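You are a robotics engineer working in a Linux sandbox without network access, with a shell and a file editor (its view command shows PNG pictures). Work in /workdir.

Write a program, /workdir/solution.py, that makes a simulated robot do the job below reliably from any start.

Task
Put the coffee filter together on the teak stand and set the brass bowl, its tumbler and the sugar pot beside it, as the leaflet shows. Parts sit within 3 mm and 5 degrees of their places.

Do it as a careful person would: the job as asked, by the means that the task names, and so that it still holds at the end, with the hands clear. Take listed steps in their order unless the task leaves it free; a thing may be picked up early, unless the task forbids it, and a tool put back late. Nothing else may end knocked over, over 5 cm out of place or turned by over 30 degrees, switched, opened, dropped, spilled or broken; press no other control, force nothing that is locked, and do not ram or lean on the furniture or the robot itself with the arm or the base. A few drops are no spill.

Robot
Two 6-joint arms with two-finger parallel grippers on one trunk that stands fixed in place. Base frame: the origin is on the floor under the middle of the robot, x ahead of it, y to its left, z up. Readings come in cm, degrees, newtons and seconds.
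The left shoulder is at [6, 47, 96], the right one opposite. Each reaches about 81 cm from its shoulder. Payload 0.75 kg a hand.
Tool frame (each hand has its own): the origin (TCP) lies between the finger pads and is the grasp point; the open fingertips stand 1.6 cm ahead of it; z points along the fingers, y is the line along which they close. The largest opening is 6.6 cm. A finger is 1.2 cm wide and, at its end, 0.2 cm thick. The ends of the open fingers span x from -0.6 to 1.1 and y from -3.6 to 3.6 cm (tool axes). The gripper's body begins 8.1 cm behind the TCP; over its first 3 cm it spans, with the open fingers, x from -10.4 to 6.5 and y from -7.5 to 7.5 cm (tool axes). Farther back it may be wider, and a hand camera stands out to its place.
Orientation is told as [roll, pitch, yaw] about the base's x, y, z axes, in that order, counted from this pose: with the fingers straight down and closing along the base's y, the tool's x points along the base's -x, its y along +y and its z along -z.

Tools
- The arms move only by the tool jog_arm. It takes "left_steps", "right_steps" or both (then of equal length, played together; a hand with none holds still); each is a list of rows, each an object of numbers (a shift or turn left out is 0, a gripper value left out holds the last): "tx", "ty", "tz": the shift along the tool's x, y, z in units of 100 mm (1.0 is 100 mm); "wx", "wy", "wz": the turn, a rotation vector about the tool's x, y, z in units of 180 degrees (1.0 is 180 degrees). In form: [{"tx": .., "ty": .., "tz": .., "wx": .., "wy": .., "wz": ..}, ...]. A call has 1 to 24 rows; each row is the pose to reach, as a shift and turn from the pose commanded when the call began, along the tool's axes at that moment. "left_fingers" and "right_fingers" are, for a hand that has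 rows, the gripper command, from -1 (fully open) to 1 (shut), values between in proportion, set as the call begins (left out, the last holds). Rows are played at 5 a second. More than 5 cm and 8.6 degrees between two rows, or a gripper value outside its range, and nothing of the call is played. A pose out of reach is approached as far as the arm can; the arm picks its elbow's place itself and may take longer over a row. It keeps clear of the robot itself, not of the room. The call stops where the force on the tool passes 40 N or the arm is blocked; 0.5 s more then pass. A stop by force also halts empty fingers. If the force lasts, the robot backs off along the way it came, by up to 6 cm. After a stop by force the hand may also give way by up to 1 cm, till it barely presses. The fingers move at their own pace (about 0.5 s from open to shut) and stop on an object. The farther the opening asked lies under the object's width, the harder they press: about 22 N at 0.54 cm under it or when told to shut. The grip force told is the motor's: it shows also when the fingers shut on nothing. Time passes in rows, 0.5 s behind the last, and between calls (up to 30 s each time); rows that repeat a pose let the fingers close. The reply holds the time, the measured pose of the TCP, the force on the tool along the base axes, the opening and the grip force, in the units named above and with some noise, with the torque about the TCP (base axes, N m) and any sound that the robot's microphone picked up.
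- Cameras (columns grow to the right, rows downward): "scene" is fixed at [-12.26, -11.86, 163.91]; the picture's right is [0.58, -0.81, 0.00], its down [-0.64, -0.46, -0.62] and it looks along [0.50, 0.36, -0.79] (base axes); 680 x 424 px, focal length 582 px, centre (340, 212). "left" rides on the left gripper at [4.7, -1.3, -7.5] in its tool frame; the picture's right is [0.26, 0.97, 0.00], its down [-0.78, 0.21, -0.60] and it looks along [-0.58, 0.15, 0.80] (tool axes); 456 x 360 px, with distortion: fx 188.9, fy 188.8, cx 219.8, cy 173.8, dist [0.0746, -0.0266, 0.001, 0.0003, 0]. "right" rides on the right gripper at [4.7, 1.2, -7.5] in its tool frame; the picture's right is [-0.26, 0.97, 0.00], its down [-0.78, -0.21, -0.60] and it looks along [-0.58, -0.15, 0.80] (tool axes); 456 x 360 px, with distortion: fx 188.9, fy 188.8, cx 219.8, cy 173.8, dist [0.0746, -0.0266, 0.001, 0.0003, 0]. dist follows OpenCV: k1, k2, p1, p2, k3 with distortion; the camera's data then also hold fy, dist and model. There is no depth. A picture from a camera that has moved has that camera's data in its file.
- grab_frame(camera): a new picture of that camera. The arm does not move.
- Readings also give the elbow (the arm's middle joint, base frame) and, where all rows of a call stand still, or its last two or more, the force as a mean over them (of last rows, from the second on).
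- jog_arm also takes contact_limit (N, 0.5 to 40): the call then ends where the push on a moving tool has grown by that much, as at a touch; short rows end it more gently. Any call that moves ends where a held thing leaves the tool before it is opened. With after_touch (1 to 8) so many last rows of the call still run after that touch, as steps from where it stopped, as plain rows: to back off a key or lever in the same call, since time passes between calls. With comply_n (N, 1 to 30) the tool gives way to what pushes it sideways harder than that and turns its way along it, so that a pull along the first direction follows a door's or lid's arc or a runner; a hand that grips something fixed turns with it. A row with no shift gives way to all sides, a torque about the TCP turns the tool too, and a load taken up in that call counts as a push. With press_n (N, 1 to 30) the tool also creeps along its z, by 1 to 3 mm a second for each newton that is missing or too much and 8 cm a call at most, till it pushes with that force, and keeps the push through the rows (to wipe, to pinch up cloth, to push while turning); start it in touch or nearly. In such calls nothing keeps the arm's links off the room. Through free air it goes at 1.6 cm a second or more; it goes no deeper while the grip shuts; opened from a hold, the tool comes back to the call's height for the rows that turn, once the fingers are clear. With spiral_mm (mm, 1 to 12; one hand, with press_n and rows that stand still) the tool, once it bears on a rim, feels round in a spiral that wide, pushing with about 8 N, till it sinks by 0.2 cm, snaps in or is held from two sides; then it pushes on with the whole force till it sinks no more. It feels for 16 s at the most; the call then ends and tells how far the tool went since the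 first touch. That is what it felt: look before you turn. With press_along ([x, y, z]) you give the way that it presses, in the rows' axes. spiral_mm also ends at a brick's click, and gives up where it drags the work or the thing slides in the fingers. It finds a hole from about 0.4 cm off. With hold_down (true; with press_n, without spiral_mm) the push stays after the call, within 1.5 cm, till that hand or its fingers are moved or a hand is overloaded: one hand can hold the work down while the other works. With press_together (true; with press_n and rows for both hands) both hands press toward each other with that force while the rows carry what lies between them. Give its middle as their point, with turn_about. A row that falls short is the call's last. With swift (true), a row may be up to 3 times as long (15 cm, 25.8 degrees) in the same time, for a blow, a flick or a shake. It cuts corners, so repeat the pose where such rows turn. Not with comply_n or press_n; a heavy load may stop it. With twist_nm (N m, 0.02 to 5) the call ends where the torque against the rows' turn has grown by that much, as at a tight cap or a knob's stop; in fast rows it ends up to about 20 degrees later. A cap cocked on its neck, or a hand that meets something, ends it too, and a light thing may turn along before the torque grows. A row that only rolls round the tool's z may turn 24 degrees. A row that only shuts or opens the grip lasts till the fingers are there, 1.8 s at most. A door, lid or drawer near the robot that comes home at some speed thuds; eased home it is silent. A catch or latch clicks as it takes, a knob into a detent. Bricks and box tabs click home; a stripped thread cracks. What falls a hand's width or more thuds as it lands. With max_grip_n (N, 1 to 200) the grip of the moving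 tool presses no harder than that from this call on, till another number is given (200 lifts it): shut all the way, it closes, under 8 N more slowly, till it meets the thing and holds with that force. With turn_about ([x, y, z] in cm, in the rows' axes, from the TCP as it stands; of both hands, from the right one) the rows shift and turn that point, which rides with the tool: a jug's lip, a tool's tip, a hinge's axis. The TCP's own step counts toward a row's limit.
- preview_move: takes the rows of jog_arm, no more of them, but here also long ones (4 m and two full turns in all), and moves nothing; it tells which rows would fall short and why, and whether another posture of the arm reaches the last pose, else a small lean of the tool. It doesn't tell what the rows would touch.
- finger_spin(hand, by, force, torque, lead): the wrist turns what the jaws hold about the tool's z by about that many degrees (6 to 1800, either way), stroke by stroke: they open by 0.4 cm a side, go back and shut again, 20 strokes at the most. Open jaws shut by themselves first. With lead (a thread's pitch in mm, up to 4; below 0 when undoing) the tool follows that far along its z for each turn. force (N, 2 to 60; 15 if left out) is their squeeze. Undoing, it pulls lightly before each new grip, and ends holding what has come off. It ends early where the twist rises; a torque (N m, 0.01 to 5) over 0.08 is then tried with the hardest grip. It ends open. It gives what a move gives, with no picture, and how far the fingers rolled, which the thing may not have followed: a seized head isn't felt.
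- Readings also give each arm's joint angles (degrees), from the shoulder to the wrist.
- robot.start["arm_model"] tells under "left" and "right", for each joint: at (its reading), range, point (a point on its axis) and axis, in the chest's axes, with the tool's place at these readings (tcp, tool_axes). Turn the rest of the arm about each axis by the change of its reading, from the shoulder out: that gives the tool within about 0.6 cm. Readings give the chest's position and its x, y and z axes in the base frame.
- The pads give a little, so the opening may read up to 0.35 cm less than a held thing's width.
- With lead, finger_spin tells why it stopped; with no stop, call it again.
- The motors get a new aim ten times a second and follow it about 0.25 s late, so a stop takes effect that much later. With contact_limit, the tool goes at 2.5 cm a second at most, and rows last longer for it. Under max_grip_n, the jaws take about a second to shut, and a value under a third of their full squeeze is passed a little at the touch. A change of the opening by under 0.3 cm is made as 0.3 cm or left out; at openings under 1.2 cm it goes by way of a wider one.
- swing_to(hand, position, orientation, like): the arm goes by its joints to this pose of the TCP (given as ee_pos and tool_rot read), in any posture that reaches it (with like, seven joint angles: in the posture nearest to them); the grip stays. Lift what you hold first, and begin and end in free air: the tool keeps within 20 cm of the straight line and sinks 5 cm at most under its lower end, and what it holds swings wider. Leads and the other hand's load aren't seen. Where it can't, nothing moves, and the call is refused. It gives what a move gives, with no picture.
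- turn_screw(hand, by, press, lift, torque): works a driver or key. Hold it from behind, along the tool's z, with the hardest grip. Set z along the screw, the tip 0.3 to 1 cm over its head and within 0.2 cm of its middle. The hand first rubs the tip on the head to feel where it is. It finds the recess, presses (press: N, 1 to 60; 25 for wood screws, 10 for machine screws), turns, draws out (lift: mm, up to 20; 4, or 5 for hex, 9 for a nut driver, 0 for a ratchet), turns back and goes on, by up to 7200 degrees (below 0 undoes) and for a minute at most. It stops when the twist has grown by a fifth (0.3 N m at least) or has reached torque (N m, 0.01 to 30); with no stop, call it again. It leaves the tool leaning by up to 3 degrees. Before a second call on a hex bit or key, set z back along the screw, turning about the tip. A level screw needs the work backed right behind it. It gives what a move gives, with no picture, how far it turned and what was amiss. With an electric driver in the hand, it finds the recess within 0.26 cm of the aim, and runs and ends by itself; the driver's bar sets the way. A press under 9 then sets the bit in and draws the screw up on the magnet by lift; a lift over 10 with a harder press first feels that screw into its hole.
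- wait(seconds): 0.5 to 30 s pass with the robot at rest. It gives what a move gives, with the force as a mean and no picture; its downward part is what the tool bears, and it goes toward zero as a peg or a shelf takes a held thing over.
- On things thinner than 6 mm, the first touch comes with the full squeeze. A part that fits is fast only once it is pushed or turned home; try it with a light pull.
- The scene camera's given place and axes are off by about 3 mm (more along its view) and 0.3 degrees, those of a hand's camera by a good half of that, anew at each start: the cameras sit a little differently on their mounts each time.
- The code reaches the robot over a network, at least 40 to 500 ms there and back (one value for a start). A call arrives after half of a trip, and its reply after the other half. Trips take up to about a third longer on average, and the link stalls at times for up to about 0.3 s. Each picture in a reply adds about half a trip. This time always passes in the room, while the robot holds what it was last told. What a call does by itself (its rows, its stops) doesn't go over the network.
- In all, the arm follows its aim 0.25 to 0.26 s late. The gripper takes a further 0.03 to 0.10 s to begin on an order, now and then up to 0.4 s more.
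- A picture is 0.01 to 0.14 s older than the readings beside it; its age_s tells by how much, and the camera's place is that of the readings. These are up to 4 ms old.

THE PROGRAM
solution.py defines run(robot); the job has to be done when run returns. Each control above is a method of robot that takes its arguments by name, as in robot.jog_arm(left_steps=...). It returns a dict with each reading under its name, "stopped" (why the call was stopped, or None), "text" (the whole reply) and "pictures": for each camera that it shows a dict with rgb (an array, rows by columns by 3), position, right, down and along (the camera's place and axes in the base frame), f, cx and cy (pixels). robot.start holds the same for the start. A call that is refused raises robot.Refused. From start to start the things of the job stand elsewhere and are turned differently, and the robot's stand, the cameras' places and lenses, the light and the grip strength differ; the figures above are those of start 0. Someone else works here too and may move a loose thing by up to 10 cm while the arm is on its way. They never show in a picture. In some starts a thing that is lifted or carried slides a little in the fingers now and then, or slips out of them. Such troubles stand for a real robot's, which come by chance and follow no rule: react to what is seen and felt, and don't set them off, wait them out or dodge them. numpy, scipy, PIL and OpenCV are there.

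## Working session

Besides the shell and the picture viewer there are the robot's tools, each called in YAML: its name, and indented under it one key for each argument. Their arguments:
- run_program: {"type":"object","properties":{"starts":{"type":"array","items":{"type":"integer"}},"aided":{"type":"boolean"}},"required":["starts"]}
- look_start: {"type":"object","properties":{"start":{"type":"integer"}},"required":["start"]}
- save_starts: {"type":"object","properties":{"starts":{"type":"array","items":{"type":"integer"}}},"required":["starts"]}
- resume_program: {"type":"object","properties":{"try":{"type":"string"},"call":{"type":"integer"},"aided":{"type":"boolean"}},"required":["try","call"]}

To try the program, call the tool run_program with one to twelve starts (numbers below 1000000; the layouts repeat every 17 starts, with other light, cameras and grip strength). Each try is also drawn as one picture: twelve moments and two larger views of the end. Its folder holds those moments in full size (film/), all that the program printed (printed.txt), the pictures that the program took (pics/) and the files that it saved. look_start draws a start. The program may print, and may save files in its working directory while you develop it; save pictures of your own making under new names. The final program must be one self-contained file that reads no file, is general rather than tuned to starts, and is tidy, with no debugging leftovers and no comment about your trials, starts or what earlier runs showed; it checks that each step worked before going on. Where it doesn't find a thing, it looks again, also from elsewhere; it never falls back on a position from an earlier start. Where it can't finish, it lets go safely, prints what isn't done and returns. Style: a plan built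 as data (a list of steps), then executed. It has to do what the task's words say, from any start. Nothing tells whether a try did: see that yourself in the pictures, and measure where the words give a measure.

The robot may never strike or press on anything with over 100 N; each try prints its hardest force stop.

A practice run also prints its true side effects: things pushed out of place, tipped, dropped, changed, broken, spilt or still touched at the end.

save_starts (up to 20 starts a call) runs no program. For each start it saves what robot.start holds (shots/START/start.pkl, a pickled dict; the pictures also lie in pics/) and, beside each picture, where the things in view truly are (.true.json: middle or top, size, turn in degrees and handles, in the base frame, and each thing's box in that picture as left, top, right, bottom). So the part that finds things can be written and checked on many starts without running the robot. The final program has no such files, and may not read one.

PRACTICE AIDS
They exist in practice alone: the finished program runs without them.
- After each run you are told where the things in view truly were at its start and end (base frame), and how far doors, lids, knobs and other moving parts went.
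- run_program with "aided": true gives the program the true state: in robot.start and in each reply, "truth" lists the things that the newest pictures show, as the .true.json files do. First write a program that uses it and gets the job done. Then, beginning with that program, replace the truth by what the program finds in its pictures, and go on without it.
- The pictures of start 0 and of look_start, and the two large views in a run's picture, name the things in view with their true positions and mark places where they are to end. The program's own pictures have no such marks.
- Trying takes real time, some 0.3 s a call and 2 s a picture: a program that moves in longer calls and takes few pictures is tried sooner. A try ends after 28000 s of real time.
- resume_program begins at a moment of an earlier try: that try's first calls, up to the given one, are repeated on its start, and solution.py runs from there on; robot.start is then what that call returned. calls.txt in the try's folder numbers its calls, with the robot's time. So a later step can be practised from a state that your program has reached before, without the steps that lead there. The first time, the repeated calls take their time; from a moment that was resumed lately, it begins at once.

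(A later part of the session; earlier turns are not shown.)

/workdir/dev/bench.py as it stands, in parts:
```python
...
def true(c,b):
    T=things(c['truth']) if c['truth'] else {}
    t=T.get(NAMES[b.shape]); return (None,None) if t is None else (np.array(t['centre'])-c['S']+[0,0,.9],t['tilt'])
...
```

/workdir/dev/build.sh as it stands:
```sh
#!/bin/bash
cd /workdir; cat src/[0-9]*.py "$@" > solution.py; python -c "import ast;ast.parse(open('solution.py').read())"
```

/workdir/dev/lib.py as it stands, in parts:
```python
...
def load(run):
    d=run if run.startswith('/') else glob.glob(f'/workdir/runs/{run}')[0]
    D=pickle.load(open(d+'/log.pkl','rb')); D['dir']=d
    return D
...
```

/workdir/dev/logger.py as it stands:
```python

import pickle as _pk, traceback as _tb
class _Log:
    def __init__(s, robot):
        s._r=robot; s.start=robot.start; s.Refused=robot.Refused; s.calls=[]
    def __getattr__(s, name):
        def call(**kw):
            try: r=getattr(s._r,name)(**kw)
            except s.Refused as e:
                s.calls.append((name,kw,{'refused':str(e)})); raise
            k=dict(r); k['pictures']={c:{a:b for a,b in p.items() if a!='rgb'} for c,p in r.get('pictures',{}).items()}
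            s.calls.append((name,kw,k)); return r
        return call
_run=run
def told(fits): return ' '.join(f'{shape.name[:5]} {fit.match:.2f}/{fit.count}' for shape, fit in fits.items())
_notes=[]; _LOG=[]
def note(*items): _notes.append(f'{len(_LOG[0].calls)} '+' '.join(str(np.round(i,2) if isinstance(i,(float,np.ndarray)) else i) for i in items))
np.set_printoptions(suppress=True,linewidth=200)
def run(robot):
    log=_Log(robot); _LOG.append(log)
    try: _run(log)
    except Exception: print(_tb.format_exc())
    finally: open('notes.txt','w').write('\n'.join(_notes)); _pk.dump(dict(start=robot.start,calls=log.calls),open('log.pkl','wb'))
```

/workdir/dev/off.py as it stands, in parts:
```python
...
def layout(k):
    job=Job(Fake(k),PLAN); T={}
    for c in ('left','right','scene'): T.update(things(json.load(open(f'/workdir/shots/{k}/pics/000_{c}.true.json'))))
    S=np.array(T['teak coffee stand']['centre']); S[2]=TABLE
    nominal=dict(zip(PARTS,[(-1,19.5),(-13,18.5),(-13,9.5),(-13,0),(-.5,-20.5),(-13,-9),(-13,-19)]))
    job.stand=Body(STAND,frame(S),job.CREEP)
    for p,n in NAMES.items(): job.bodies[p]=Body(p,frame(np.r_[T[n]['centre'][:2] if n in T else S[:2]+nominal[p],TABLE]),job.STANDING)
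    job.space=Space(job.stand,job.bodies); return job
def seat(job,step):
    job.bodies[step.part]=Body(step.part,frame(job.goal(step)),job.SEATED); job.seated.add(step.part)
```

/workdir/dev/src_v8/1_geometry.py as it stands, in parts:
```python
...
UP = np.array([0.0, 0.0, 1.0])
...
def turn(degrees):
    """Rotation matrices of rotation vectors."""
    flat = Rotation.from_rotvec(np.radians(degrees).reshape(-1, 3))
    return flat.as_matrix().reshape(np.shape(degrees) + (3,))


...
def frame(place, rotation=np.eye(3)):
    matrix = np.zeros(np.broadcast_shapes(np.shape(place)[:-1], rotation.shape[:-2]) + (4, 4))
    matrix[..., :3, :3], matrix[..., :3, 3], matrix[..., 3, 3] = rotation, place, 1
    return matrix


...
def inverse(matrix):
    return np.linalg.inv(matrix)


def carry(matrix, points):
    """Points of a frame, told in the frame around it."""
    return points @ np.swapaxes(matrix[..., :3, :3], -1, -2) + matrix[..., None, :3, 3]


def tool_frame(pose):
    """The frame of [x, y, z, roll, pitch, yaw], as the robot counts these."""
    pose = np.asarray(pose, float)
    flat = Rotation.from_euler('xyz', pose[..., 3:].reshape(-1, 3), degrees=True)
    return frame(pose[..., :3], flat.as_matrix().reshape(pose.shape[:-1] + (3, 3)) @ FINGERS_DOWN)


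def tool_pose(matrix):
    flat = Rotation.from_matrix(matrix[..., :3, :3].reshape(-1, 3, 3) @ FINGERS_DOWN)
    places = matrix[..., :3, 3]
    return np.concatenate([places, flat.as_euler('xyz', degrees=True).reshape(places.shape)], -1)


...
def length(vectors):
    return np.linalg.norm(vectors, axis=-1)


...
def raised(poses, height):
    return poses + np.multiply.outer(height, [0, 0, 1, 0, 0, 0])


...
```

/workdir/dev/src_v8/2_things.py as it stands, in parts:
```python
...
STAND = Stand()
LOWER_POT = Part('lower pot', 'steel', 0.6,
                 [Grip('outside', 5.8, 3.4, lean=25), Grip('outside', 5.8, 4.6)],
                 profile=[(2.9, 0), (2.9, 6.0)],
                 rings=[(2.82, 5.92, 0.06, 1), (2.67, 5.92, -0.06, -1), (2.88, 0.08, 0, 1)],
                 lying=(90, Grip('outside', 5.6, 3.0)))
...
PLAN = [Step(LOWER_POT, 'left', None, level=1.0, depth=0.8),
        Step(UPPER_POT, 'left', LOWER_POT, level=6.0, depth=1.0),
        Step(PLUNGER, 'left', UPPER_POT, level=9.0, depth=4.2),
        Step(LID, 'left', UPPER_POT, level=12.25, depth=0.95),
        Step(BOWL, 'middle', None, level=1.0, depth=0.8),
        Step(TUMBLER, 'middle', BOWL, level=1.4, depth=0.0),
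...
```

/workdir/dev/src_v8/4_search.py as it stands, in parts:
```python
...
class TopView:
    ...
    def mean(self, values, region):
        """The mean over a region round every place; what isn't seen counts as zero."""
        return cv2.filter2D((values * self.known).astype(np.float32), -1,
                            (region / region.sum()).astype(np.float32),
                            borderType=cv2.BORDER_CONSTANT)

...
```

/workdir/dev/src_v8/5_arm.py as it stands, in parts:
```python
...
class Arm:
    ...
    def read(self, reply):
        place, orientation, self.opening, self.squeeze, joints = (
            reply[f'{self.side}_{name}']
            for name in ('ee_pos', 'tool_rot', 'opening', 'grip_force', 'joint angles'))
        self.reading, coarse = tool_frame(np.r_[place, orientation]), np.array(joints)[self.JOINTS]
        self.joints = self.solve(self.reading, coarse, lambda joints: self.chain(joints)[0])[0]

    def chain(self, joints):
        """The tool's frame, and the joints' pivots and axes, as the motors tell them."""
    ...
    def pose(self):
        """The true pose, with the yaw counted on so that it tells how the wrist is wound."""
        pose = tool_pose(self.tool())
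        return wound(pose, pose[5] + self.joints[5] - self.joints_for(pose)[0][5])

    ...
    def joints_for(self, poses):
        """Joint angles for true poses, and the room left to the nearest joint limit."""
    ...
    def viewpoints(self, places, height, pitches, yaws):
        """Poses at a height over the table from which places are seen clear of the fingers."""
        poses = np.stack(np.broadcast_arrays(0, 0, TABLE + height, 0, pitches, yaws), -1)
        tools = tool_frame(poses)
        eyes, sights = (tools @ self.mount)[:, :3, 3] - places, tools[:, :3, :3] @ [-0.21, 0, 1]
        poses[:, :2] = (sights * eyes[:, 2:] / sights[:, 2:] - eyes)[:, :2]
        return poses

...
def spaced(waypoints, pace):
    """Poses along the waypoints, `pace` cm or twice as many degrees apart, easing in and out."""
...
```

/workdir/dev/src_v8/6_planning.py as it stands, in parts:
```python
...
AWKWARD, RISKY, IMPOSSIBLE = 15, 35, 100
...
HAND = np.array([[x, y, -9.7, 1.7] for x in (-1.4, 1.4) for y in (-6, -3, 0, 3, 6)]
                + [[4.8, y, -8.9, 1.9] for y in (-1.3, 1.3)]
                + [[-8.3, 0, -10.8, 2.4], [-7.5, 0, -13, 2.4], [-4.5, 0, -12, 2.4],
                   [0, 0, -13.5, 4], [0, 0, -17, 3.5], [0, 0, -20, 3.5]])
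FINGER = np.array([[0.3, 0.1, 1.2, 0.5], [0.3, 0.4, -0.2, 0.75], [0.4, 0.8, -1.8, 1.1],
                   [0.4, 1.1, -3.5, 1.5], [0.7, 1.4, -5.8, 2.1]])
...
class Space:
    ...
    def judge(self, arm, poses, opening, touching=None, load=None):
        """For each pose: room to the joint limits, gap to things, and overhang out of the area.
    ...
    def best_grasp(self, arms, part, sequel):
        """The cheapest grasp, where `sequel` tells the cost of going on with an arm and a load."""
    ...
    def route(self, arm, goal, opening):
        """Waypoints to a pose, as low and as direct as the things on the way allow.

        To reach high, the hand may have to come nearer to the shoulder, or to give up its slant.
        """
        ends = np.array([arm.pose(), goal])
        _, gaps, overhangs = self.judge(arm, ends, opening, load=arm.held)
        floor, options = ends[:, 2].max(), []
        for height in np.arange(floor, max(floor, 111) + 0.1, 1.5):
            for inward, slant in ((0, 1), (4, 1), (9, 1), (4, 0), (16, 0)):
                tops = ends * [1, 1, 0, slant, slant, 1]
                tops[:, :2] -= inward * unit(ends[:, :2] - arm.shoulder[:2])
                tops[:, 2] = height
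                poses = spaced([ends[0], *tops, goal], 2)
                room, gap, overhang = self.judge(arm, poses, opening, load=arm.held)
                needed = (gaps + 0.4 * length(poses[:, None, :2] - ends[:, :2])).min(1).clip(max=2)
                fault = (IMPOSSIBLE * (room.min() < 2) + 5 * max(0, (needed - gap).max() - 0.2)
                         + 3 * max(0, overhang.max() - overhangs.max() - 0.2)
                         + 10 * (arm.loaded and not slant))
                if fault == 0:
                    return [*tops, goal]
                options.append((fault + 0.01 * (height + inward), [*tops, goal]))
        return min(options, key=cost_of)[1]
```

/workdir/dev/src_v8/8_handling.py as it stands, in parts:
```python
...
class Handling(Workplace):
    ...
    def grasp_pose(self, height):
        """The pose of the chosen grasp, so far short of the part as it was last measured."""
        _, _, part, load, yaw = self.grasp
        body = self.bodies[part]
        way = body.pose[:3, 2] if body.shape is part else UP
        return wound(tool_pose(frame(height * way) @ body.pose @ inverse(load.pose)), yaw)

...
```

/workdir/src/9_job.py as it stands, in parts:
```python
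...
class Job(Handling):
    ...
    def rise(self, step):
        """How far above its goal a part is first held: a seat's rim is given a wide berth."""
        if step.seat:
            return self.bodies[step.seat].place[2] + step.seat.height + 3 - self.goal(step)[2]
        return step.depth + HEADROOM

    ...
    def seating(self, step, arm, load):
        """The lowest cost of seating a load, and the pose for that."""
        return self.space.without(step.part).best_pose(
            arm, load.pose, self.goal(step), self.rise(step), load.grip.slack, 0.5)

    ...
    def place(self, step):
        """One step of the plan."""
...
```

View /workdir/pics/crop.png

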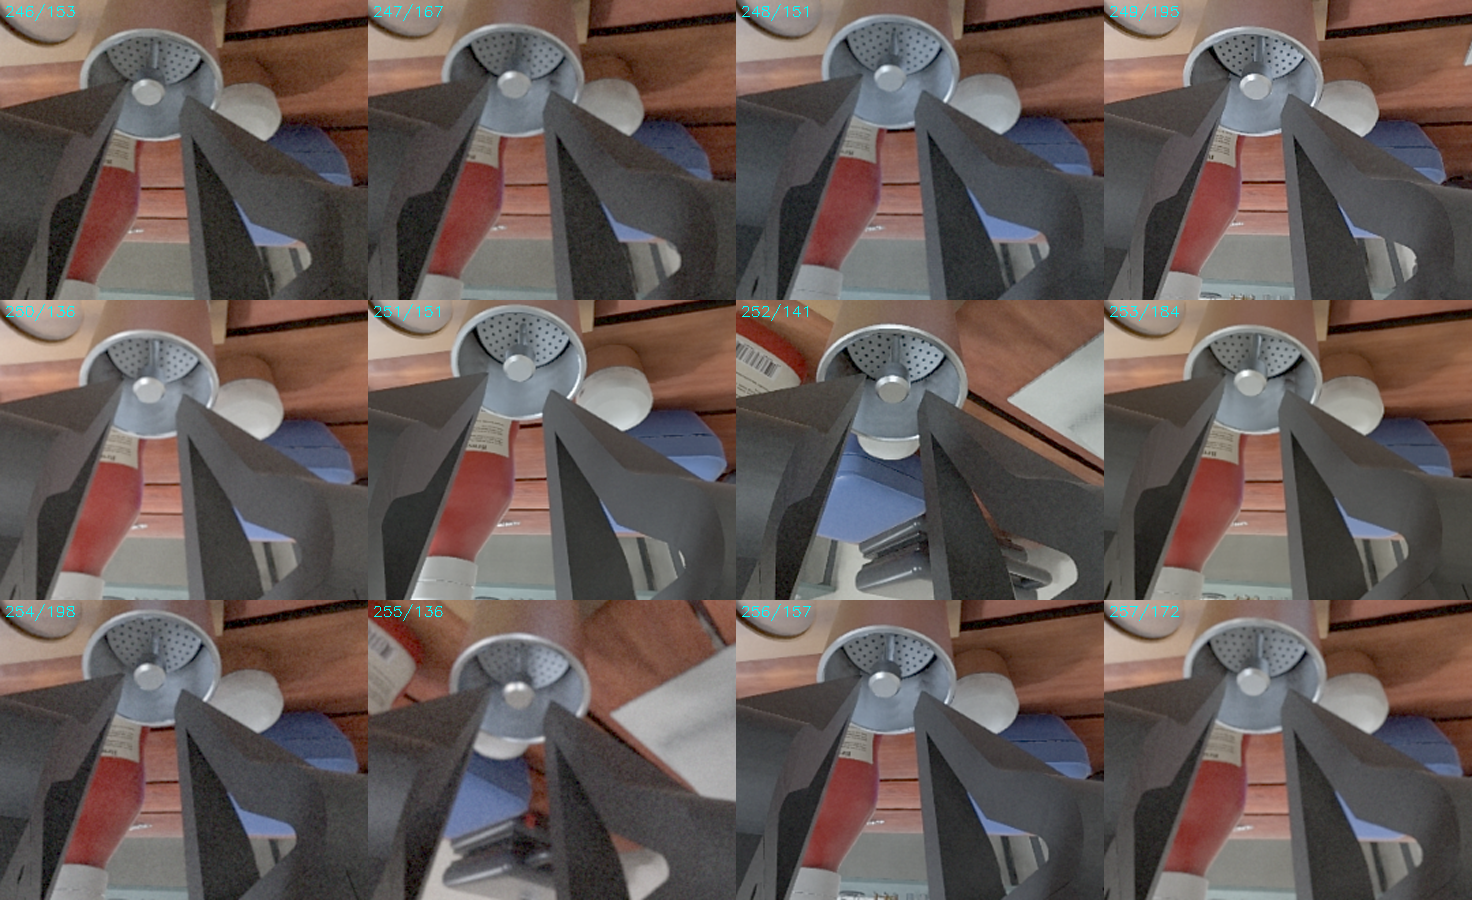

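```bash
cd /workdir; dev/build.sh dev/logger.py; cat dev/lf.py
```

```text
"""python lf.py RUN...: replays, tells the hand's farthest reach toward the leaflet per move"""
import sys
from lib import *
for run in sys.argv[1:]:
    R=Replay(run); ns={'__name__':'x'}; exec(open(R.D['dir']+'/solution.py').read().split('import pickle as _pk')[0],ns)
    ns['note']=lambda *a:None; ns['print']=lambda *a:None
    job=ns['Job'](R,ns['PLAN']); A=ns['Arm']; mv=A.move; rec=[]
    def move(self,*w,**k):
        if job.stand is not None and self.side=='left':
            poses=spaced([self.pose(),*w],2); T=tool_frame(poses); j,_=self.joints_for(poses); piv=self.chain(j)[1]
            fore=np.moveaxis(np.linspace(piv[...,4,:],piv[...,2,:],7)[1:],0,-2)
            c=np.concatenate([carry(T,HAND[:,:3]),fore],-2); r=np.r_[HAND[:,3],np.full(6,3.)]
            L=carry(inverse(job.stand.pose),c); x,y,z=np.moveaxis(L,-1,0)
            d=np.minimum(np.minimum(y-25.25,x+15.8),26.5-z)+r
            i,b=np.unravel_index(d.argmax(),d.shape); rec.append((d.max(),R.i+1,b,L[i,b],poses[i,3:]))
        if R.i>110: raise End
        return mv(self,*w,**k)
    A.move=move
    try: job.carry_out()
    except End: pass
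    rec.sort(key=lambda r:-r[0]); print(run,*[f'\n   {d:.1f} call {i} ball {b} at {p} rot {np.round(q)}' for d,i,b,p,q in rec[:1]+[r for r in rec if r[1]>45][:1]+[r for r in rec if r[1]<17][:1]])
```

run_program:
  starts: [249,251,254]
  aided: true

```text
start 249: the program ran to its end; ended at 439 s after 303 calls; force stops 0; side effects: none; picture: runs/038_start249/film.png
truly, at the start (base frame, cm): empty lower pot middle [54.1, 21.4, 79.0], turned -89.0 degrees; upper coffee pot middle [44.0, 20.8, 79.6], turned -90.0 degrees; coffee plunger middle [42.0, 10.6, 78.0], turned -98.0 degrees; filter lid middle [44.2, 2.6, 77.3], turned -94.0 degrees; brass bowl middle [55.0, -17.7, 78.0], turned -90.0 degrees; brass tumbler middle [44.3, -5.9, 79.7], turned -85.0 degrees; sugar pot middle [45.0, -16.3, 78.1], turned -171.0 degrees; cucumber round middle [45.8, -29.3, 77.5], turned 52.0 degrees; teak coffee stand middle [55.5, 2.3, 76.9], turned -90.0 degrees; tomato ketchup bottle flip lid middle [67.5, 5.0, 96.0], turned to -0.0 degrees (shut 0.0, open 150.0); dial middle [66.0, 18.0, 80.8], turned to 0.0 degrees (shut 0.0, open 355.0); cucumber round middle [45.8, -36.8, 77.5], turned 115.0 degrees; tomato ketchup bottle middle [67.5, 5.0, 85.8], turned 82.0 degrees; kitchen timer middle [66.0, 18.0, 77.7], turned 90.0 degrees; leaflet middle [49.4, 48.5, 89.3], turned -90.0 degrees; tomato round middle [53.2, -33.0, 77.6], turned 134.0 degrees
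truly, at the end (base frame, cm): empty lower pot middle [55.4, 11.8, 80.0], turned -134.0 degrees; upper coffee pot middle [55.4, 11.9, 85.6], turned -126.0 degrees; filter lid middle [55.4, 11.9, 89.6], turned -98.0 degrees; brass bowl middle [55.4, 2.2, 79.0], turned -101.0 degrees; brass tumbler middle [55.5, 2.1, 81.1], turned -61.0 degrees; sugar pot middle [55.4, -7.3, 79.1], turned -162.0 degrees; leaflet middle [49.4, 48.5, 89.3], turned -90.0 degrees; cucumber round middle [45.8, -44.2, 77.5], turned -11.0 degrees; cucumber round middle [45.8, -36.8, 77.5], turned 115.0 degrees; cucumber round middle [45.8, -51.8, 77.5], turned 139.0 degrees; cucumber round middle [45.8, -29.3, 77.5], turned 52.0 degrees; pale wooden board middle [49.5, -40.5, 76.6], turned -90.0 degrees; tomato round middle [53.2, -40.5, 77.6], turned 6.0 degrees; tomato round middle [53.2, -48.0, 77.6], turned -83.0 degrees; tomato round middle [53.2, -33.0, 77.6], turned 134.0 degrees
truly, parts that move: tomato ketchup bottle flip lid turns from 0 (shut) to 150 (open) degrees: -0 at the start, -0 to -0 on the way, -0 at the end; dial turns from 0 (shut) to 355 (open) degrees: 0 at the start, 0 to 0 on the way, 0 at the end; lunch box lid turns from 0 (shut) to 105 (open) degrees: -0 at the start, -0 to -0 on the way, -0 at the end
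All parts are in their places.

start 251: the program ran to its end; ended at 605 s after 366 calls; force stops 0; side effects: none; picture: runs/038_start251/film.png
truly, at the start (base frame, cm): empty lower pot middle [48.8, 37.1, 79.0], turned -83.0 degrees; upper coffee pot middle [39.4, 35.3, 79.6], turned -87.0 degrees; coffee plunger middle [37.3, 27.2, 78.0], turned -53.0 degrees; filter lid middle [36.9, 16.4, 77.3], turned -81.0 degrees; brass bowl middle [50.0, -2.7, 78.0], turned -90.0 degrees; brass tumbler middle [38.6, 5.6, 79.7], turned -112.0 degrees; sugar pot middle [37.5, -5.7, 78.1], turned -150.0 degrees; cucumber round middle [40.8, -14.2, 77.5], turned 52.0 degrees; cucumber round middle [40.8, -21.7, 77.5], turned 115.0 degrees; tomato round middle [48.2, -18.0, 77.6], turned 134.0 degrees; tomato ketchup bottle flip lid middle [62.5, 20.0, 96.0], turned to -0.0 degrees (shut 0.0, open 150.0); pale wooden board middle [44.5, -25.5, 76.6], turned -90.0 degrees; tomato round middle [48.2, -25.5, 77.6], turned 6.0 degrees; teak coffee stand middle [50.5, 17.3, 76.9], turned -90.0 degrees; cucumber round middle [40.8, -29.2, 77.5], turned -11.0 degrees; small steel dip bowl middle [61.2, 0.0, 77.8], turned 90.0 degrees
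truly, at the end (base frame, cm): empty lower pot middle [50.4, 27.1, 80.0], turned -119.0 degrees; upper coffee pot middle [50.4, 27.0, 85.6], turned -167.0 degrees; filter lid middle [50.4, 27.0, 89.6], turned -87.0 degrees; brass bowl middle [50.5, 17.3, 79.0], turned -2.0 degrees; brass tumbler middle [50.6, 17.3, 81.1], turned -148.0 degrees; sugar pot middle [50.6, 7.7, 79.1], turned -114.0 degrees; cucumber round middle [40.8, -36.8, 77.5], turned 139.0 degrees; leaflet middle [44.6, 63.8, 89.3], turned -91.0 degrees; tomato round middle [48.2, -32.9, 77.6], turned -83.0 degrees; cucumber round middle [40.8, -21.7, 77.5], turned 115.0 degrees; pale wooden board middle [44.5, -25.5, 76.6], turned -90.0 degrees; tomato round middle [48.2, -25.5, 77.6], turned 6.0 degrees
truly, parts that move: tomato ketchup bottle flip lid turns from 0 (shut) to 150 (open) degrees: -0 at the start, -0 to -0 on the way, -0 at the end; dial turns from 0 (shut) to 355 (open) degrees: 0 at the start, 0 to 0 on the way, 0 at the end; lunch box lid turns from 0 (shut) to 105 (open) degrees: -0 at the start, -0 to -0 on the way, -0 at the end; sandwich press switch turns from -7 (shut) to 7 (open) degrees: -7 at the start, -7 to -7 on the way, -7 at the end
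Setback: the upper pot is not where it was
Setback: the left arm was stopped: stopped in row 6 (left hand): the held thing left the tool; the commanded pose is now the measured one
Setback: the sugar pot does not sit right
All parts are in their places.

start 254: the program ran to its end; ended at 478 s after 323 calls; force stops 0; side effects: none; picture: runs/038_start254/film.png
truly, at the start (base frame, cm): empty lower pot middle [53.7, 22.5, 79.0], turned -85.0 degrees; upper coffee pot middle [44.0, 20.8, 79.6], turned -90.0 degrees; coffee plunger middle [45.4, 12.7, 78.0], turned -86.0 degrees; filter lid middle [40.2, 3.2, 77.3], turned -172.0 degrees; brass bowl middle [55.9, -17.8, 78.0], turned -89.0 degrees; brass tumbler middle [42.1, -10.1, 79.7], turned -103.0 degrees; sugar pot middle [42.2, -18.9, 78.1], turned 73.0 degrees; cucumber round middle [45.8, -29.3, 77.5], turned 52.0 degrees; tomato ketchup bottle flip lid middle [67.5, 5.0, 96.0], turned to -0.0 degrees (shut 0.0, open 150.0); teak coffee stand middle [55.5, 2.3, 76.9], turned -90.0 degrees; cucumber round middle [45.8, -36.8, 77.5], turned 115.0 degrees; tomato ketchup bottle middle [67.5, 5.0, 85.8], turned 82.0 degrees; dial middle [66.0, 18.0, 80.8], turned to 0.0 degrees (shut 0.0, open 355.0); tomato round middle [53.2, -33.0, 77.6], turned 134.0 degrees; kitchen timer middle [66.0, 18.0, 77.7], turned 90.0 degrees; pale wooden board middle [49.5, -40.5, 76.6], turned -90.0 degrees
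truly, at the end (base frame, cm): empty lower pot middle [55.4, 11.9, 80.0], turned -130.0 degrees; upper coffee pot middle [55.4, 12.0, 85.6], turned -121.0 degrees; filter lid middle [55.4, 11.9, 89.6], turned -166.0 degrees; brass bowl middle [55.5, 2.3, 79.0], turned -62.0 degrees; brass tumbler middle [55.5, 2.3, 81.1], turned -68.0 degrees; sugar pot middle [55.4, -7.3, 79.1], turned 96.0 degrees; leaflet middle [49.4, 48.5, 89.3], turned -90.0 degrees; cucumber round middle [45.8, -44.2, 77.5], turned -11.0 degrees; cucumber round middle [45.8, -36.8, 77.5], turned 115.0 degrees; cucumber round middle [45.8, -51.8, 77.5], turned 139.0 degrees; cucumber round middle [45.8, -29.3, 77.5], turned 52.0 degrees; pale wooden board middle [49.5, -40.5, 76.6], turned -90.0 degrees; tomato round middle [53.2, -40.5, 77.6], turned 6.0 degrees; tomato round middle [53.2, -48.0, 77.6], turned -83.0 degrees; tomato round middle [53.2, -33.0, 77.6], turned 134.0 degrees
truly, parts that move: tomato ketchup bottle flip lid turns from 0 (shut) to 150 (open) degrees: -0 at the start, -0 to -0 on the way, -0 at the end; dial turns from 0 (shut) to 355 (open) degrees: 0 at the start, 0 to 0 on the way, 0 at the end; lunch box lid turns from 0 (shut) to 105 (open) degrees: -0 at the start, -0 to -0 on the way, -0 at the end
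All parts are in their places.
```

```bash
cd /workdir; cp dev/final_v8.py solution.py; export OMP_NUM_THREADS=1 OPENBLAS_NUM_THREADS=1; python - <<'E'
import json,glob,pickle
seen={}
for f in sorted(glob.glob('/workdir/shots/*/pics/*.true.json')):
    t=json.load(open(f)); t=t['things'] if isinstance(t,dict) else t
    for x in t:
        if x['name']=='leaflet': seen[int(f.split('/')[3])]=(x['centre'],x['yaw'])
for k in sorted(seen): print(k,k%17,seen[k])
for r in ('038_start251','038_start249'):
    D=pickle.load(open(f'/workdir/runs/{r}/log.pkl','rb')); last=None
    for i,(n,k,rep) in enumerate([('start',{},D['start'])]+D['calls']):
        for x in rep.get('truth') or []:
            if x['name']=='leaflet' and (x['centre'],x['yaw'])!=last: last=(x['centre'],x['yaw']); print(r,i,last)
E
python - <<'E'
import json,glob
for f in sorted(glob.glob('/workdir/runs/037_start249/pics/*.json'),key=lambda f:int(f.split('/')[-1].split('_')[0]))[3:30]:
    j=json.load(open(f)); print(f.split('/')[-1],j['position'],j['along'])
E
sed -n 25,75p runs/037_start249/calls.txt | tr '\n' ';'
```

```text
0 0 ([44.4, 63.5, 89.3], -90.0)
2 2 ([44.4, 63.5, 89.3], -90.0)
4 4 ([39.6, 48.7, 89.3], -89.0)
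12 12 ([44.4, 63.5, 89.3], -90.0)
16 16 ([49.4, 48.5, 89.3], -90.0)
038_start251 4 ([44.6, 63.8, 89.3], -91.0)
038_start249 0 ([49.4, 48.5, 89.3], -90.0)
007_scene.json [-14.88, -53.45, 120.97] [0.6385, 0.686, -0.3489]
011_left.json [31.66, 8.0, 114.26] [0.7036, 0.1615, -0.692]
018_right.json [34.55, -11.3, 112.56] [0.7068, -0.1578, -0.6896]
020_right.json [31.76, -4.65, 108.65] [0.8322, 0.1486, -0.5342]
027_left.json [41.88, 14.84, 113.48] [0.5733, 0.1556, -0.8044]
029_left.json [30.5, 4.32, 108.22] [0.8252, -0.1234, -0.5511]
032_left.json [49.42, 15.3, 90.68] [0.5612, 0.6844, -0.4654]
042_right.json [40.85, -12.14, 113.41] [0.5932, -0.1481, -0.7913]
045_right.json [31.59, -4.32, 108.14] [0.8272, 0.1398, -0.5442]
052_left.json [41.16, 14.15, 113.76] [0.5795, 0.1704, -0.797]
054_left.json [30.93, 4.08, 108.21] [0.8291, -0.1129, -0.5476]
058_left.json [56.2, 16.63, 89.2] [0.4889, 0.8435, -0.2226]
060_left.json [55.82, 16.41, 87.34] [0.4896, 0.8431, -0.2226]
070_left.json [55.66, 16.36, 85.55] [0.488, 0.8428, -0.2272]
072_left.json [55.64, 16.35, 86.76] [0.4883, 0.8425, -0.2276]
074_left.json [52.86, 14.68, 86.42] [0.6724, 0.7038, -0.2291]
076_left.json [50.38, 13.22, 86.4] [0.8226, 0.5196, -0.2307]
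079_left.json [48.32, 12.13, 86.33] [0.9219, 0.3095, -0.2328]
081_left.json [46.9, 11.21, 86.38] [0.9683, 0.0764, -0.2379]
082_left.json [46.89, 11.21, 86.38] [0.9683, 0.0764, -0.2379]
085_left.json [47.0, 11.22, 85.82] [0.9686, 0.0816, -0.235]
090_left.json [47.13, 11.24, 84.67] [0.97, 0.0803, -0.2294]
093_left.json [47.0, 11.24, 85.68] [0.9681, 0.0774, -0.2384]
102_left.json [46.93, 11.24, 84.69] [0.9688, 0.0766, -0.2357]
106_left.json [46.6, 11.43, 85.91] [0.9669, 0.0728, -0.2445]
111_left.json [46.84, 11.24, 84.72] [0.9681, 0.0744, -0.2392]
115_left.json [43.74, 11.34, 88.5] [0.9674, 0.078, -0.241]
25 63.3 s jog_arm;26 65.5 s jog_arm;27 71.0 s jog_arm;28 72.0 s jog_arm;29 74.4 s jog_arm;30 76.8 s jog_arm;31 81.3 s jog_arm;32 81.4 s grab_frame;33 85.9 s jog_arm;34 86.0 s grab_frame;35 90.9 s jog_arm;36 93.3 s jog_arm;37 95.7 s jog_arm;38 100.2 s jog_arm;39 100.3 s grab_frame;40 104.7 s jog_arm;41 104.8 s grab_frame;42 117.0 s jog_arm;43 119.0 s jog_arm;44 119.1 s grab_frame;45 120.5 s jog_arm;46 120.6 s grab_frame;47 122.3 s jog_arm;48 123.3 s jog_arm;49 124.4 s jog_arm;50 126.2 s jog_arm;51 127.2 s jog_arm;52 128.8 s jog_arm;53 130.7 s jog_arm;54 130.8 s grab_frame;55 132.1 s jog_arm;56 132.2 s grab_frame;57 134.6 s jog_arm;58 134.7 s grab_frame;59 136.9 s jog_arm;60 137.0 s grab_frame;61 139.2 s jog_arm;62 139.3 s grab_frame;63 141.8 s jog_arm;64 141.8 s grab_frame;65 142.2 s grab_frame;66 143.5 s jog_arm;67 144.5 s jog_arm;68 144.6 s grab_frame;69 146.0 s jog_arm;70 147.0 s jog_arm;71 149.0 s jog_arm;72 149.1 s grab_frame;73 151.3 s jog_arm;74 152.3 s jog_arm;75 152.4 s grab_frame;
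```

```bash
cd /workdir; python - <<'E'
import cv2,numpy as np
ims=[cv2.imread(f'runs/037_start249/film/{n}.png') for n in ('02_44s','03_86s','04_123s','05_155s')]
print(ims[0].shape)
h,w=ims[0].shape[:2]
ims=[cv2.resize(((i[int(.1*h):int(.8*h),int(.15*w):int(.7*w)]/255.)**.7*255).astype('uint8'),None,fx=1.8,fy=1.8,interpolation=cv2.INTER_CUBIC) for i in ims]
cv2.imwrite('pics/crop.png',np.vstack([np.hstack(ims[:2]),np.hstack(ims[2:])]))
E
```

```text
(400, 640, 3)
```

View /workdir/pics/crop.png

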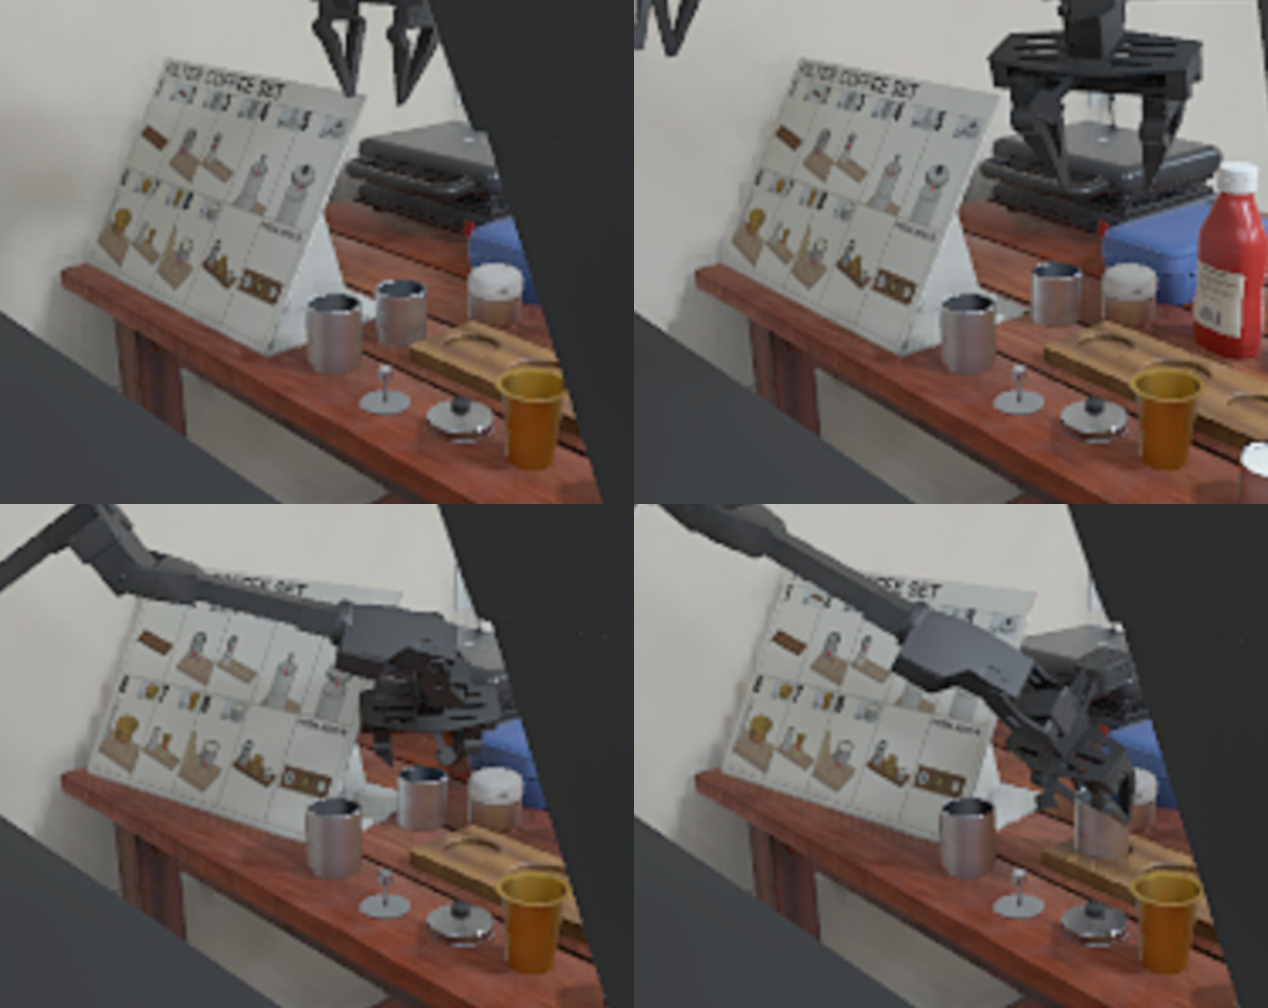

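```bash
cd /workdir; export OMP_NUM_THREADS=1 OPENBLAS_NUM_THREADS=1; cat dev/off.py; cat > dev/ic.py <<'E'
from off import *
job=layout(11); S=job.stand.place; arm=job.arms[0]
print('stand',S,'left',job.space.left,'front',job.space.front)
for n in ('058','060','070'):
    j=json.load(open(f'/workdir/runs/037_start249/pics/{n}_left.json'))
    cam=frame(j['position'],Rotation.from_matrix(np.array([j['right'],j['down'],j['along']]).T).as_matrix())
    p=tool_pose(cam@inverse(arm.mount)); jo,room=arm.joints_for(p); piv=arm.chain(jo)[1]
    print(n,p,jo,room,'judge',job.space.judge(arm,p[None],6.6)[2])
    print(np.linspace(piv[4],piv[2],7)-S)
for xy in ((58,21.5),(59.5,22),(61,22)):
    job.bodies[LOWER_POT].pose=frame([*xy,76.])
    for arms in (job.arms[:1],job.arms[1:]):
        g=job.space.best_grasp(arms,LOWER_POT,partial(job.seating,PLAN[0])); job.grasp=g; p=job.grasp_pose(0)
        print(xy,g.arm.side,round(g.cost,1),p,job.space.judge(g.arm,raised(p,np.array([0,5.5])),6.6,job.bodies[LOWER_POT].place))
E
python dev/ic.py
```

```text
from lib import *
import time
class Fake:
    class Refused(Exception): pass
    def __init__(s,k): s.start=pickle.load(open(f'/workdir/shots/{k}/start.pkl','rb'))
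def layout(k):
    job=Job(Fake(k),PLAN); T={}
    for c in ('left','right','scene'): T.update(things(json.load(open(f'/workdir/shots/{k}/pics/000_{c}.true.json'))))
    S=np.array(T['teak coffee stand']['centre']); S[2]=TABLE
    nominal=dict(zip(PARTS,[(-1,19.5),(-13,18.5),(-13,9.5),(-13,0),(-.5,-20.5),(-13,-9),(-13,-19)]))
    job.stand=Body(STAND,frame(S),job.CREEP)
    for p,n in NAMES.items(): job.bodies[p]=Body(p,frame(np.r_[T[n]['centre'][:2] if n in T else S[:2]+nominal[p],TABLE]),job.STANDING)
    job.space=Space(job.stand,job.bodies); return job
def seat(job,step):
    job.bodies[step.part]=Body(step.part,frame(job.goal(step)),job.SEATED); job.seated.add(step.part)
stand [55.5  2.3 76. ] left 24.0 front -18.5
058 [ 60.7   24.03  86.7    2.36 -41.11  48.9 ] [ 35.57  55.54  46.65 -41.94  79.59  93.9 ] 14.461479688592021 judge [1.16]
[[ -2.8   11.31  25.74]
 [ -6.78  14.15  26.8 ]
 [-10.75  16.99  27.85]
 [-14.73  19.83  28.91]
 [-18.7   22.68  29.96]
 [-22.68  25.52  31.02]
 [-26.65  28.36  32.07]]
060 [ 60.33  23.81  84.84   2.81 -41.05  48.48] [ 35.96  56.55  48.29 -42.19  78.04  95.67] 13.445487184634338 judge [1.41]
[[ -3.12  11.05  23.89]
 [ -7.03  13.89  25.17]
 [-10.95  16.73  26.45]
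 [-14.86  19.57  27.73]
 [-18.77  22.41  29.01]
 [-22.68  25.25  30.29]
 [-26.59  28.09  31.57]]
070 [ 60.15  23.75  83.01   2.52 -40.82  48.77] [ 36.04  57.66  49.62 -42.32  76.17  97.57] 12.337500136759402 judge [1.31]
[[ -3.28  11.07  22.12]
 [ -7.14  13.88  23.6 ]
 [-11.    16.69  25.09]
 [-14.86  19.5   26.57]
 [-18.72  22.31  28.06]
 [-22.58  25.11  29.54]
 [-26.44  27.92  31.02]]
(58, 21.5) left 3.7 [ 58.19  21.61  80.78   0.   -40.    30.  ] (array([21.92, 27.41]), array([1.53, 5.61]), array([0., 0.]))
(58, 21.5) right 110.8 [ 58.19  21.66  79.52   0.   -25.    40.  ] (array([-90., -90.]), array([2.3 , 6.67]), array([0., 0.]))
(59.5, 22) left 5.3 [ 59.69  22.11  80.78   0.   -40.    30.  ] (array([20.25, 25.62]), array([2.65, 6.19]), array([0.55, 0.12]))
(59.5, 22) right 112.3 [ 59.68  22.15  80.76   0.   -35.    40.  ] (array([-90., -90.]), array([3.61, 7.4 ]), array([0., 0.]))
(61, 22) left 11.0 [ 61.2   22.11  80.76   0.   -35.    30.  ] (array([17.62, 22.5 ]), array([3.61, 7.4 ]), array([1.55, 1.12]))
(61, 22) right 115.7 [ 61.19  22.11  80.78   0.   -40.    30.  ] (array([-90., -90.]), array([3.67, 7.05]), array([0.85, 0.85]))
```

```bash
cd /workdir; export OMP_NUM_THREADS=1 OPENBLAS_NUM_THREADS=1; cat > dev/id.py <<'E'
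from off import *
job=layout(11); S=job.stand.place; arm=job.arms[0]
def pose_of(n):
    j=json.load(open(f'/workdir/runs/037_start249/pics/{n}_left.json'))
    cam=frame(j['position'],Rotation.from_matrix(np.array([j['right'],j['down'],j['along']]).T).as_matrix())
    return tool_pose(cam@inverse(arm.mount))
def intrusion(job,arm,poses,opening):
    T=tool_frame(poses); j,_=arm.joints_for(poses); piv=arm.chain(j)[1]
    balls=np.vstack([(FINGER+[0,opening/2,0,0])*[1,s,1,1] for s in(-1,1)]+[HAND])
    fore=np.moveaxis(np.linspace(piv[...,4,:],piv[...,2,:],7)[1:],0,-2)
    c=np.concatenate([carry(T,balls[:,:3]),fore],-2); r=np.r_[balls[:,3],np.full(6,3.)]
    L=carry(inverse(job.stand.pose),c); x,y,z=np.moveaxis(L,-1,0)
    d=np.min([y-25.25,(x+15.8-z*.36)*.94,26.5-z,3.55-x],0)+r
    return d.max(-1),d.argmax(-1),L[np.arange(len(L)),d.argmax(-1)]
if __name__=='__main__':
  for xy in ((59.5,22),(60,22.5),(60,23),(60.3,23.5)):
    job.bodies[LOWER_POT].pose=frame([*xy,76.])
    g=job.space.best_grasp(job.arms,LOWER_POT,partial(job.seating,PLAN[0])); job.grasp=g; goal=job.grasp_pose(5.5)
    start=pose_of('054'); arm.joints=arm.joints_for(start)[0]
    w=job.space.route(arm,goal,6.6); poses=spaced([arm.pose(),*w],2)
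    d,b,L=intrusion(job,arm,poses,6.6); k=d.argmax()
    print(xy,round(g.cost,1),'\n',np.array(w),'\n  worst',d[k].round(2),b[k],L[k],poses[k],'overhang',job.space.judge(arm,poses,6.6)[2].max())
E
python dev/id.py
```

```text
(59.5, 22) 5.3 
 [[ 38.09   2.96 102.85   2.35 -20.34 -20.6 ]
 [ 59.69  22.11 102.85   0.   -40.    30.  ]
 [ 59.69  22.11  86.28   0.   -40.    30.  ]] 
  worst -1.13 14 [-3.29 22.42 27.88] [ 59.69  22.11  95.55   0.   -40.    30.  ] overhang 0.12210984794685298
(60, 22.5) 7.0 
 [[ 38.09   2.96 102.85   2.35 -20.34 -20.6 ]
 [ 60.19  22.61 102.85   0.   -40.    30.  ]
 [ 60.19  22.61  86.28   0.   -40.    30.  ]] 
  worst -0.63 14 [-2.79 22.92 27.88] [ 60.19  22.61  95.55   0.   -40.    30.  ] overhang 0.622109847946853
(60, 23) 8.4 
 [[ 38.09   2.96 102.85   2.35 -20.34 -20.6 ]
 [ 60.19  23.11 102.85   0.   -40.    30.  ]
 [ 60.19  23.11  86.28   0.   -40.    30.  ]] 
  worst -0.13 14 [-2.79 23.42 27.88] [ 60.19  23.11  95.55   0.   -40.    30.  ] overhang 1.122109847946853
(60.3, 23.5) 10.7 
 [[ 35.73   6.19 108.85   2.35 -20.34 -20.6 ]
 [ 56.81  25.23 108.85  -0.   -30.    40.  ]
 [ 60.49  23.66  86.24  -0.   -30.    40.  ]] 
  worst 0.61 8 [-1.73 24.36 27.08] [ 58.21  24.63 100.25  -0.   -30.    40.  ] overhang 1.8553736869050006
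```

```bash
cd /workdir; export OMP_NUM_THREADS=1 OPENBLAS_NUM_THREADS=1; cat > dev/ie.py <<'E'
"""random moves of the two pots and the plunger toward the leaflet: how deep does the planned way enter the true leaflet?"""
from off import *
def intrusion(job,arm,poses,opening):
    T=tool_frame(poses); j,_=arm.joints_for(poses); piv=arm.chain(j)[1]
    balls=np.vstack([(FINGER+[0,opening/2,0,0])*[1,s,1,1] for s in(-1,1)]+[HAND])
    fore=np.moveaxis(np.linspace(piv[...,4,:],piv[...,2,:],7)[1:],0,-2)
    c=np.concatenate([carry(T,balls[:,:3]),fore],-2); r=np.r_[balls[:,3],np.full(6,3.)]
    L=carry(inverse(job.stand.pose),c); x,y,z=np.moveaxis(L,-1,0)
    d=np.min([y-25.25,(x+15.8-z*.36)*.94,26.5-z,(3.55-x-z*.36)*.94],0)+r
    return d.max()
rng=np.random.default_rng(1); rows=[]; t0=time.time(); N=int(sys.argv[1])
while len(rows)<N:
    k=int(rng.choice([0,3,4,8,11,16,11,16])); job=layout(k); S=job.stand.place; n=int(rng.choice([0,0,1]))
    for s in PLAN[:n]: seat(job,s)
    step=PLAN[n]; part=step.part; a=rng.uniform(-30,210); xy=job.bodies[part].place+rng.uniform(2,10)*turn(a*UP)[:,0]; x,y,_=xy-S
    if (y>25.25-3 and -18.8<x<6.5) or x<-18 or y<14+3 and x>-8 or x>6.5 or min(length((b.place-xy)[:2])-b.shape.radius-2.9 for p,b in job.bodies.items() if p is not part)<0.2: continue
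    job.bodies[part].pose=frame(xy)
    g=job.space.best_grasp(job.arms,part,partial(job.seating,step)); job.grasp=g; arm=g.arm
    if g.cost>IMPOSSIBLE: rows.append([k,n,x,y,g.cost,-9,-9,-9,0]); continue
    start=arm.viewpoints(S+[[-7,-4,3]],27,np.array([-10.]),-20)[0]; arm.joints=arm.joints_for(start)[0]
    goal=job.grasp_pose(5.5); t=time.time(); w=job.space.route(arm,goal,6.6); t=time.time()-t
    d1=intrusion(job,arm,spaced([arm.pose(),*w],1.5),6.6); d2=intrusion(job,arm,spaced([goal,job.grasp_pose(0)],1.5),6.6)
    arm.joints=arm.joints_for(job.grasp_pose(2))[0]; arm.held=g.load; arm.opening=5.7; arm.squeeze=20; del job.bodies[part]
    p=job.seating(step,arm,g.load)[1]; w=job.space.route(arm,raised(p,job.rise(step)),5.7)
    rows.append([k,n,x,y,g.cost,d1,d2,intrusion(job,arm,spaced([arm.pose(),*w],1.5),5.7),t])
R=np.array(rows); np.set_printoptions(precision=1)
print(R[(R[:,5:8].max(1)>-0.7)|(R[:,4]>100)]); print('time',time.time()-t0,'route mean/max',R[:,8].mean(),R[:,8].max())
for c,nm in ((5,'approach'),(6,'grasp'),(7,'carry')): print(nm,[(R[:,c]>v).sum() for v in (-1,-.5,0,.5,1)])
E
timeout 570 python dev/ie.py 100
```

```text
[[11.   0.  -5.5 20.7  6.5 -0.1 -0.5 -0.5  0.4]
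 [11.   1.  -3.4 20.8  3.2  0.  -1.2 -1.4  0.4]
 [11.   0.   3.1 22.  10.5 -0.2 -0.4 -0.6  0.4]
 [16.   0.  -5.9 21.8 10.5  0.5 -0.2 -0.4  0.4]
 [11.   0.   4.6 21.7 10.7  0.5  0.   0.   0.4]
 [11.   0.   5.8 21.  11.1  0.2  0.2  0.2  0.4]
 [11.   0.  -1.5 22.2  7.6  0.1 -1.  -1.   0.4]
 [11.   0.  -2.4 21.1  6.   0.1 -1.  -1.   0.4]
 [11.   1.  -8.9 17.8  0.6 -0.6 -1.5 -1.5  0.4]
 [16.   0.  -2.9 22.2 10.9  0.8  0.1  0.1  0.4]
 [11.   0.   3.1 21.7  9.  -0.4 -0.7 -0.9  0.4]
 [16.   0.  -3.6 19.3  3.3 -0.5 -0.7 -0.8  0.4]
 [16.   0.  -5.7 21.9 10.9  0.6 -0.2 -0.4  0.4]
 [11.   0.  -2.3 22.   7.  -0.7 -1.2 -1.2  0.5]
 [11.   0.  -5.5 22.2 12.6  0.5  0.1  0.1  0.4]
 [16.   0.   6.1 21.6 16.2  0.6  0.8  0.7  0.4]
 [11.   0.  -3.9 20.9  6.   0.  -1.2 -1.4  0.4]
 [11.   0.  -5.7 20.1  6.3 -0.5 -1.1 -1.1  0.4]
 [16.   0.   4.4 20.3  7.9  0.2 -0.5 -0.5  0.4]
 [ 0.   0.   6.  19.3  7.6 -0.6 -0.3 -0.3  0. ]
 [11.   0.   2.5 21.9  7.  -0.2 -1.  -1.2  0.5]
 [16.   0.  -3.6 21.6  8.4  0.2 -0.5 -0.5  0.4]
 [11.   0.  -5.6 21.8 10.4  0.6 -0.3 -0.4  0.4]
 [16.   0.   6.2 20.6 13.2 -0.1  0.2 -0.   0.4]
 [11.   1.  -3.2 20.7  3.1 -0.  -1.4 -1.6  0.4]
 [11.   0.   0.7 21.9  7.3  0.5 -0.9 -1.1  0.4]]
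time 161.281391620636 route mean/max 0.19590320110321044 0.5421874523162842
approach [np.int64(33), np.int64(22), np.int64(15), np.int64(4), np.int64(0)]
grasp [np.int64(21), np.int64(12), np.int64(6), np.int64(1), np.int64(0)]
carry [np.int64(20), np.int64(11), np.int64(5), np.int64(1), np.int64(0)]
```

```bash
cd /workdir; export OMP_NUM_THREADS=1 OPENBLAS_NUM_THREADS=1; python - <<'E'
def sub(f,a,b):
    s=open(f).read(); assert s.count(a)==1,(f,a); open(f,'w').write(s.replace(a,b))
sub('src/6_planning.py',"""        To reach high, the hand may have to come nearer to the shoulder, or to give up its slant.
""","""        To reach high, the hand may have to give up its slant, or to come nearer to the shoulder,
        though not nearer to the leaflet.
""")
sub('src/6_planning.py',"""        floor, options = ends[:, 2].max(), []
""","""        floor, options = ends[:, 2].max(), []
        leftmost = max(*ends[:, 1], self.stand.place[1] + STAND.half_width)
""")
sub('src/6_planning.py',"""                tops[:, 2] = height
""","""                tops[:, 1], tops[:, 2] = tops[:, 1].clip(max=leftmost), height
""")
E
timeout 570 python dev/ie.py 100
```

```text
[[11.   0.  -5.5 20.7  6.5 -0.9 -0.5 -0.5  0. ]
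 [11.   0.   3.1 22.  10.5 -0.4 -0.4 -0.6  0. ]
 [16.   0.  -5.9 21.8 10.5 -0.2 -0.2 -0.4  0. ]
 [11.   0.   4.6 21.7 10.7  0.   0.   0.   0. ]
 [11.   0.   5.8 21.  11.1  0.2  0.2  0.2  0. ]
 [16.   0.  -2.9 22.2 10.9 -0.   0.1  0.1  0. ]
 [11.   0.   3.1 21.7  9.  -0.7 -0.7 -0.9  0. ]
 [16.   0.  -5.7 21.9 10.9 -0.2 -0.2 -0.4  0. ]
 [11.   0.  -5.5 22.2 12.6  0.1  0.1  0.1  0. ]
 [16.   0.   6.1 21.6 16.2  0.4  0.8  0.7  0. ]
 [16.   0.   4.4 20.3  7.9 -0.5 -0.5 -0.5  0. ]
 [ 0.   0.   6.  19.3  7.6 -0.6 -0.3 -0.3  0. ]
 [16.   0.  -3.6 21.6  8.4 -0.5 -0.5 -0.5  0. ]
 [11.   0.  -5.6 21.8 10.4 -0.3 -0.3 -0.4  0. ]
 [16.   0.   6.2 20.6 13.2 -0.3  0.2 -0.   0. ]]
time 143.3687551021576 route mean/max 0.020593504905700683 0.04916191101074219
approach [np.int64(20), np.int64(10), np.int64(4), np.int64(0), np.int64(0)]
grasp [np.int64(21), np.int64(12), np.int64(6), np.int64(1), np.int64(0)]
carry [np.int64(20), np.int64(11), np.int64(5), np.int64(1), np.int64(0)]
```

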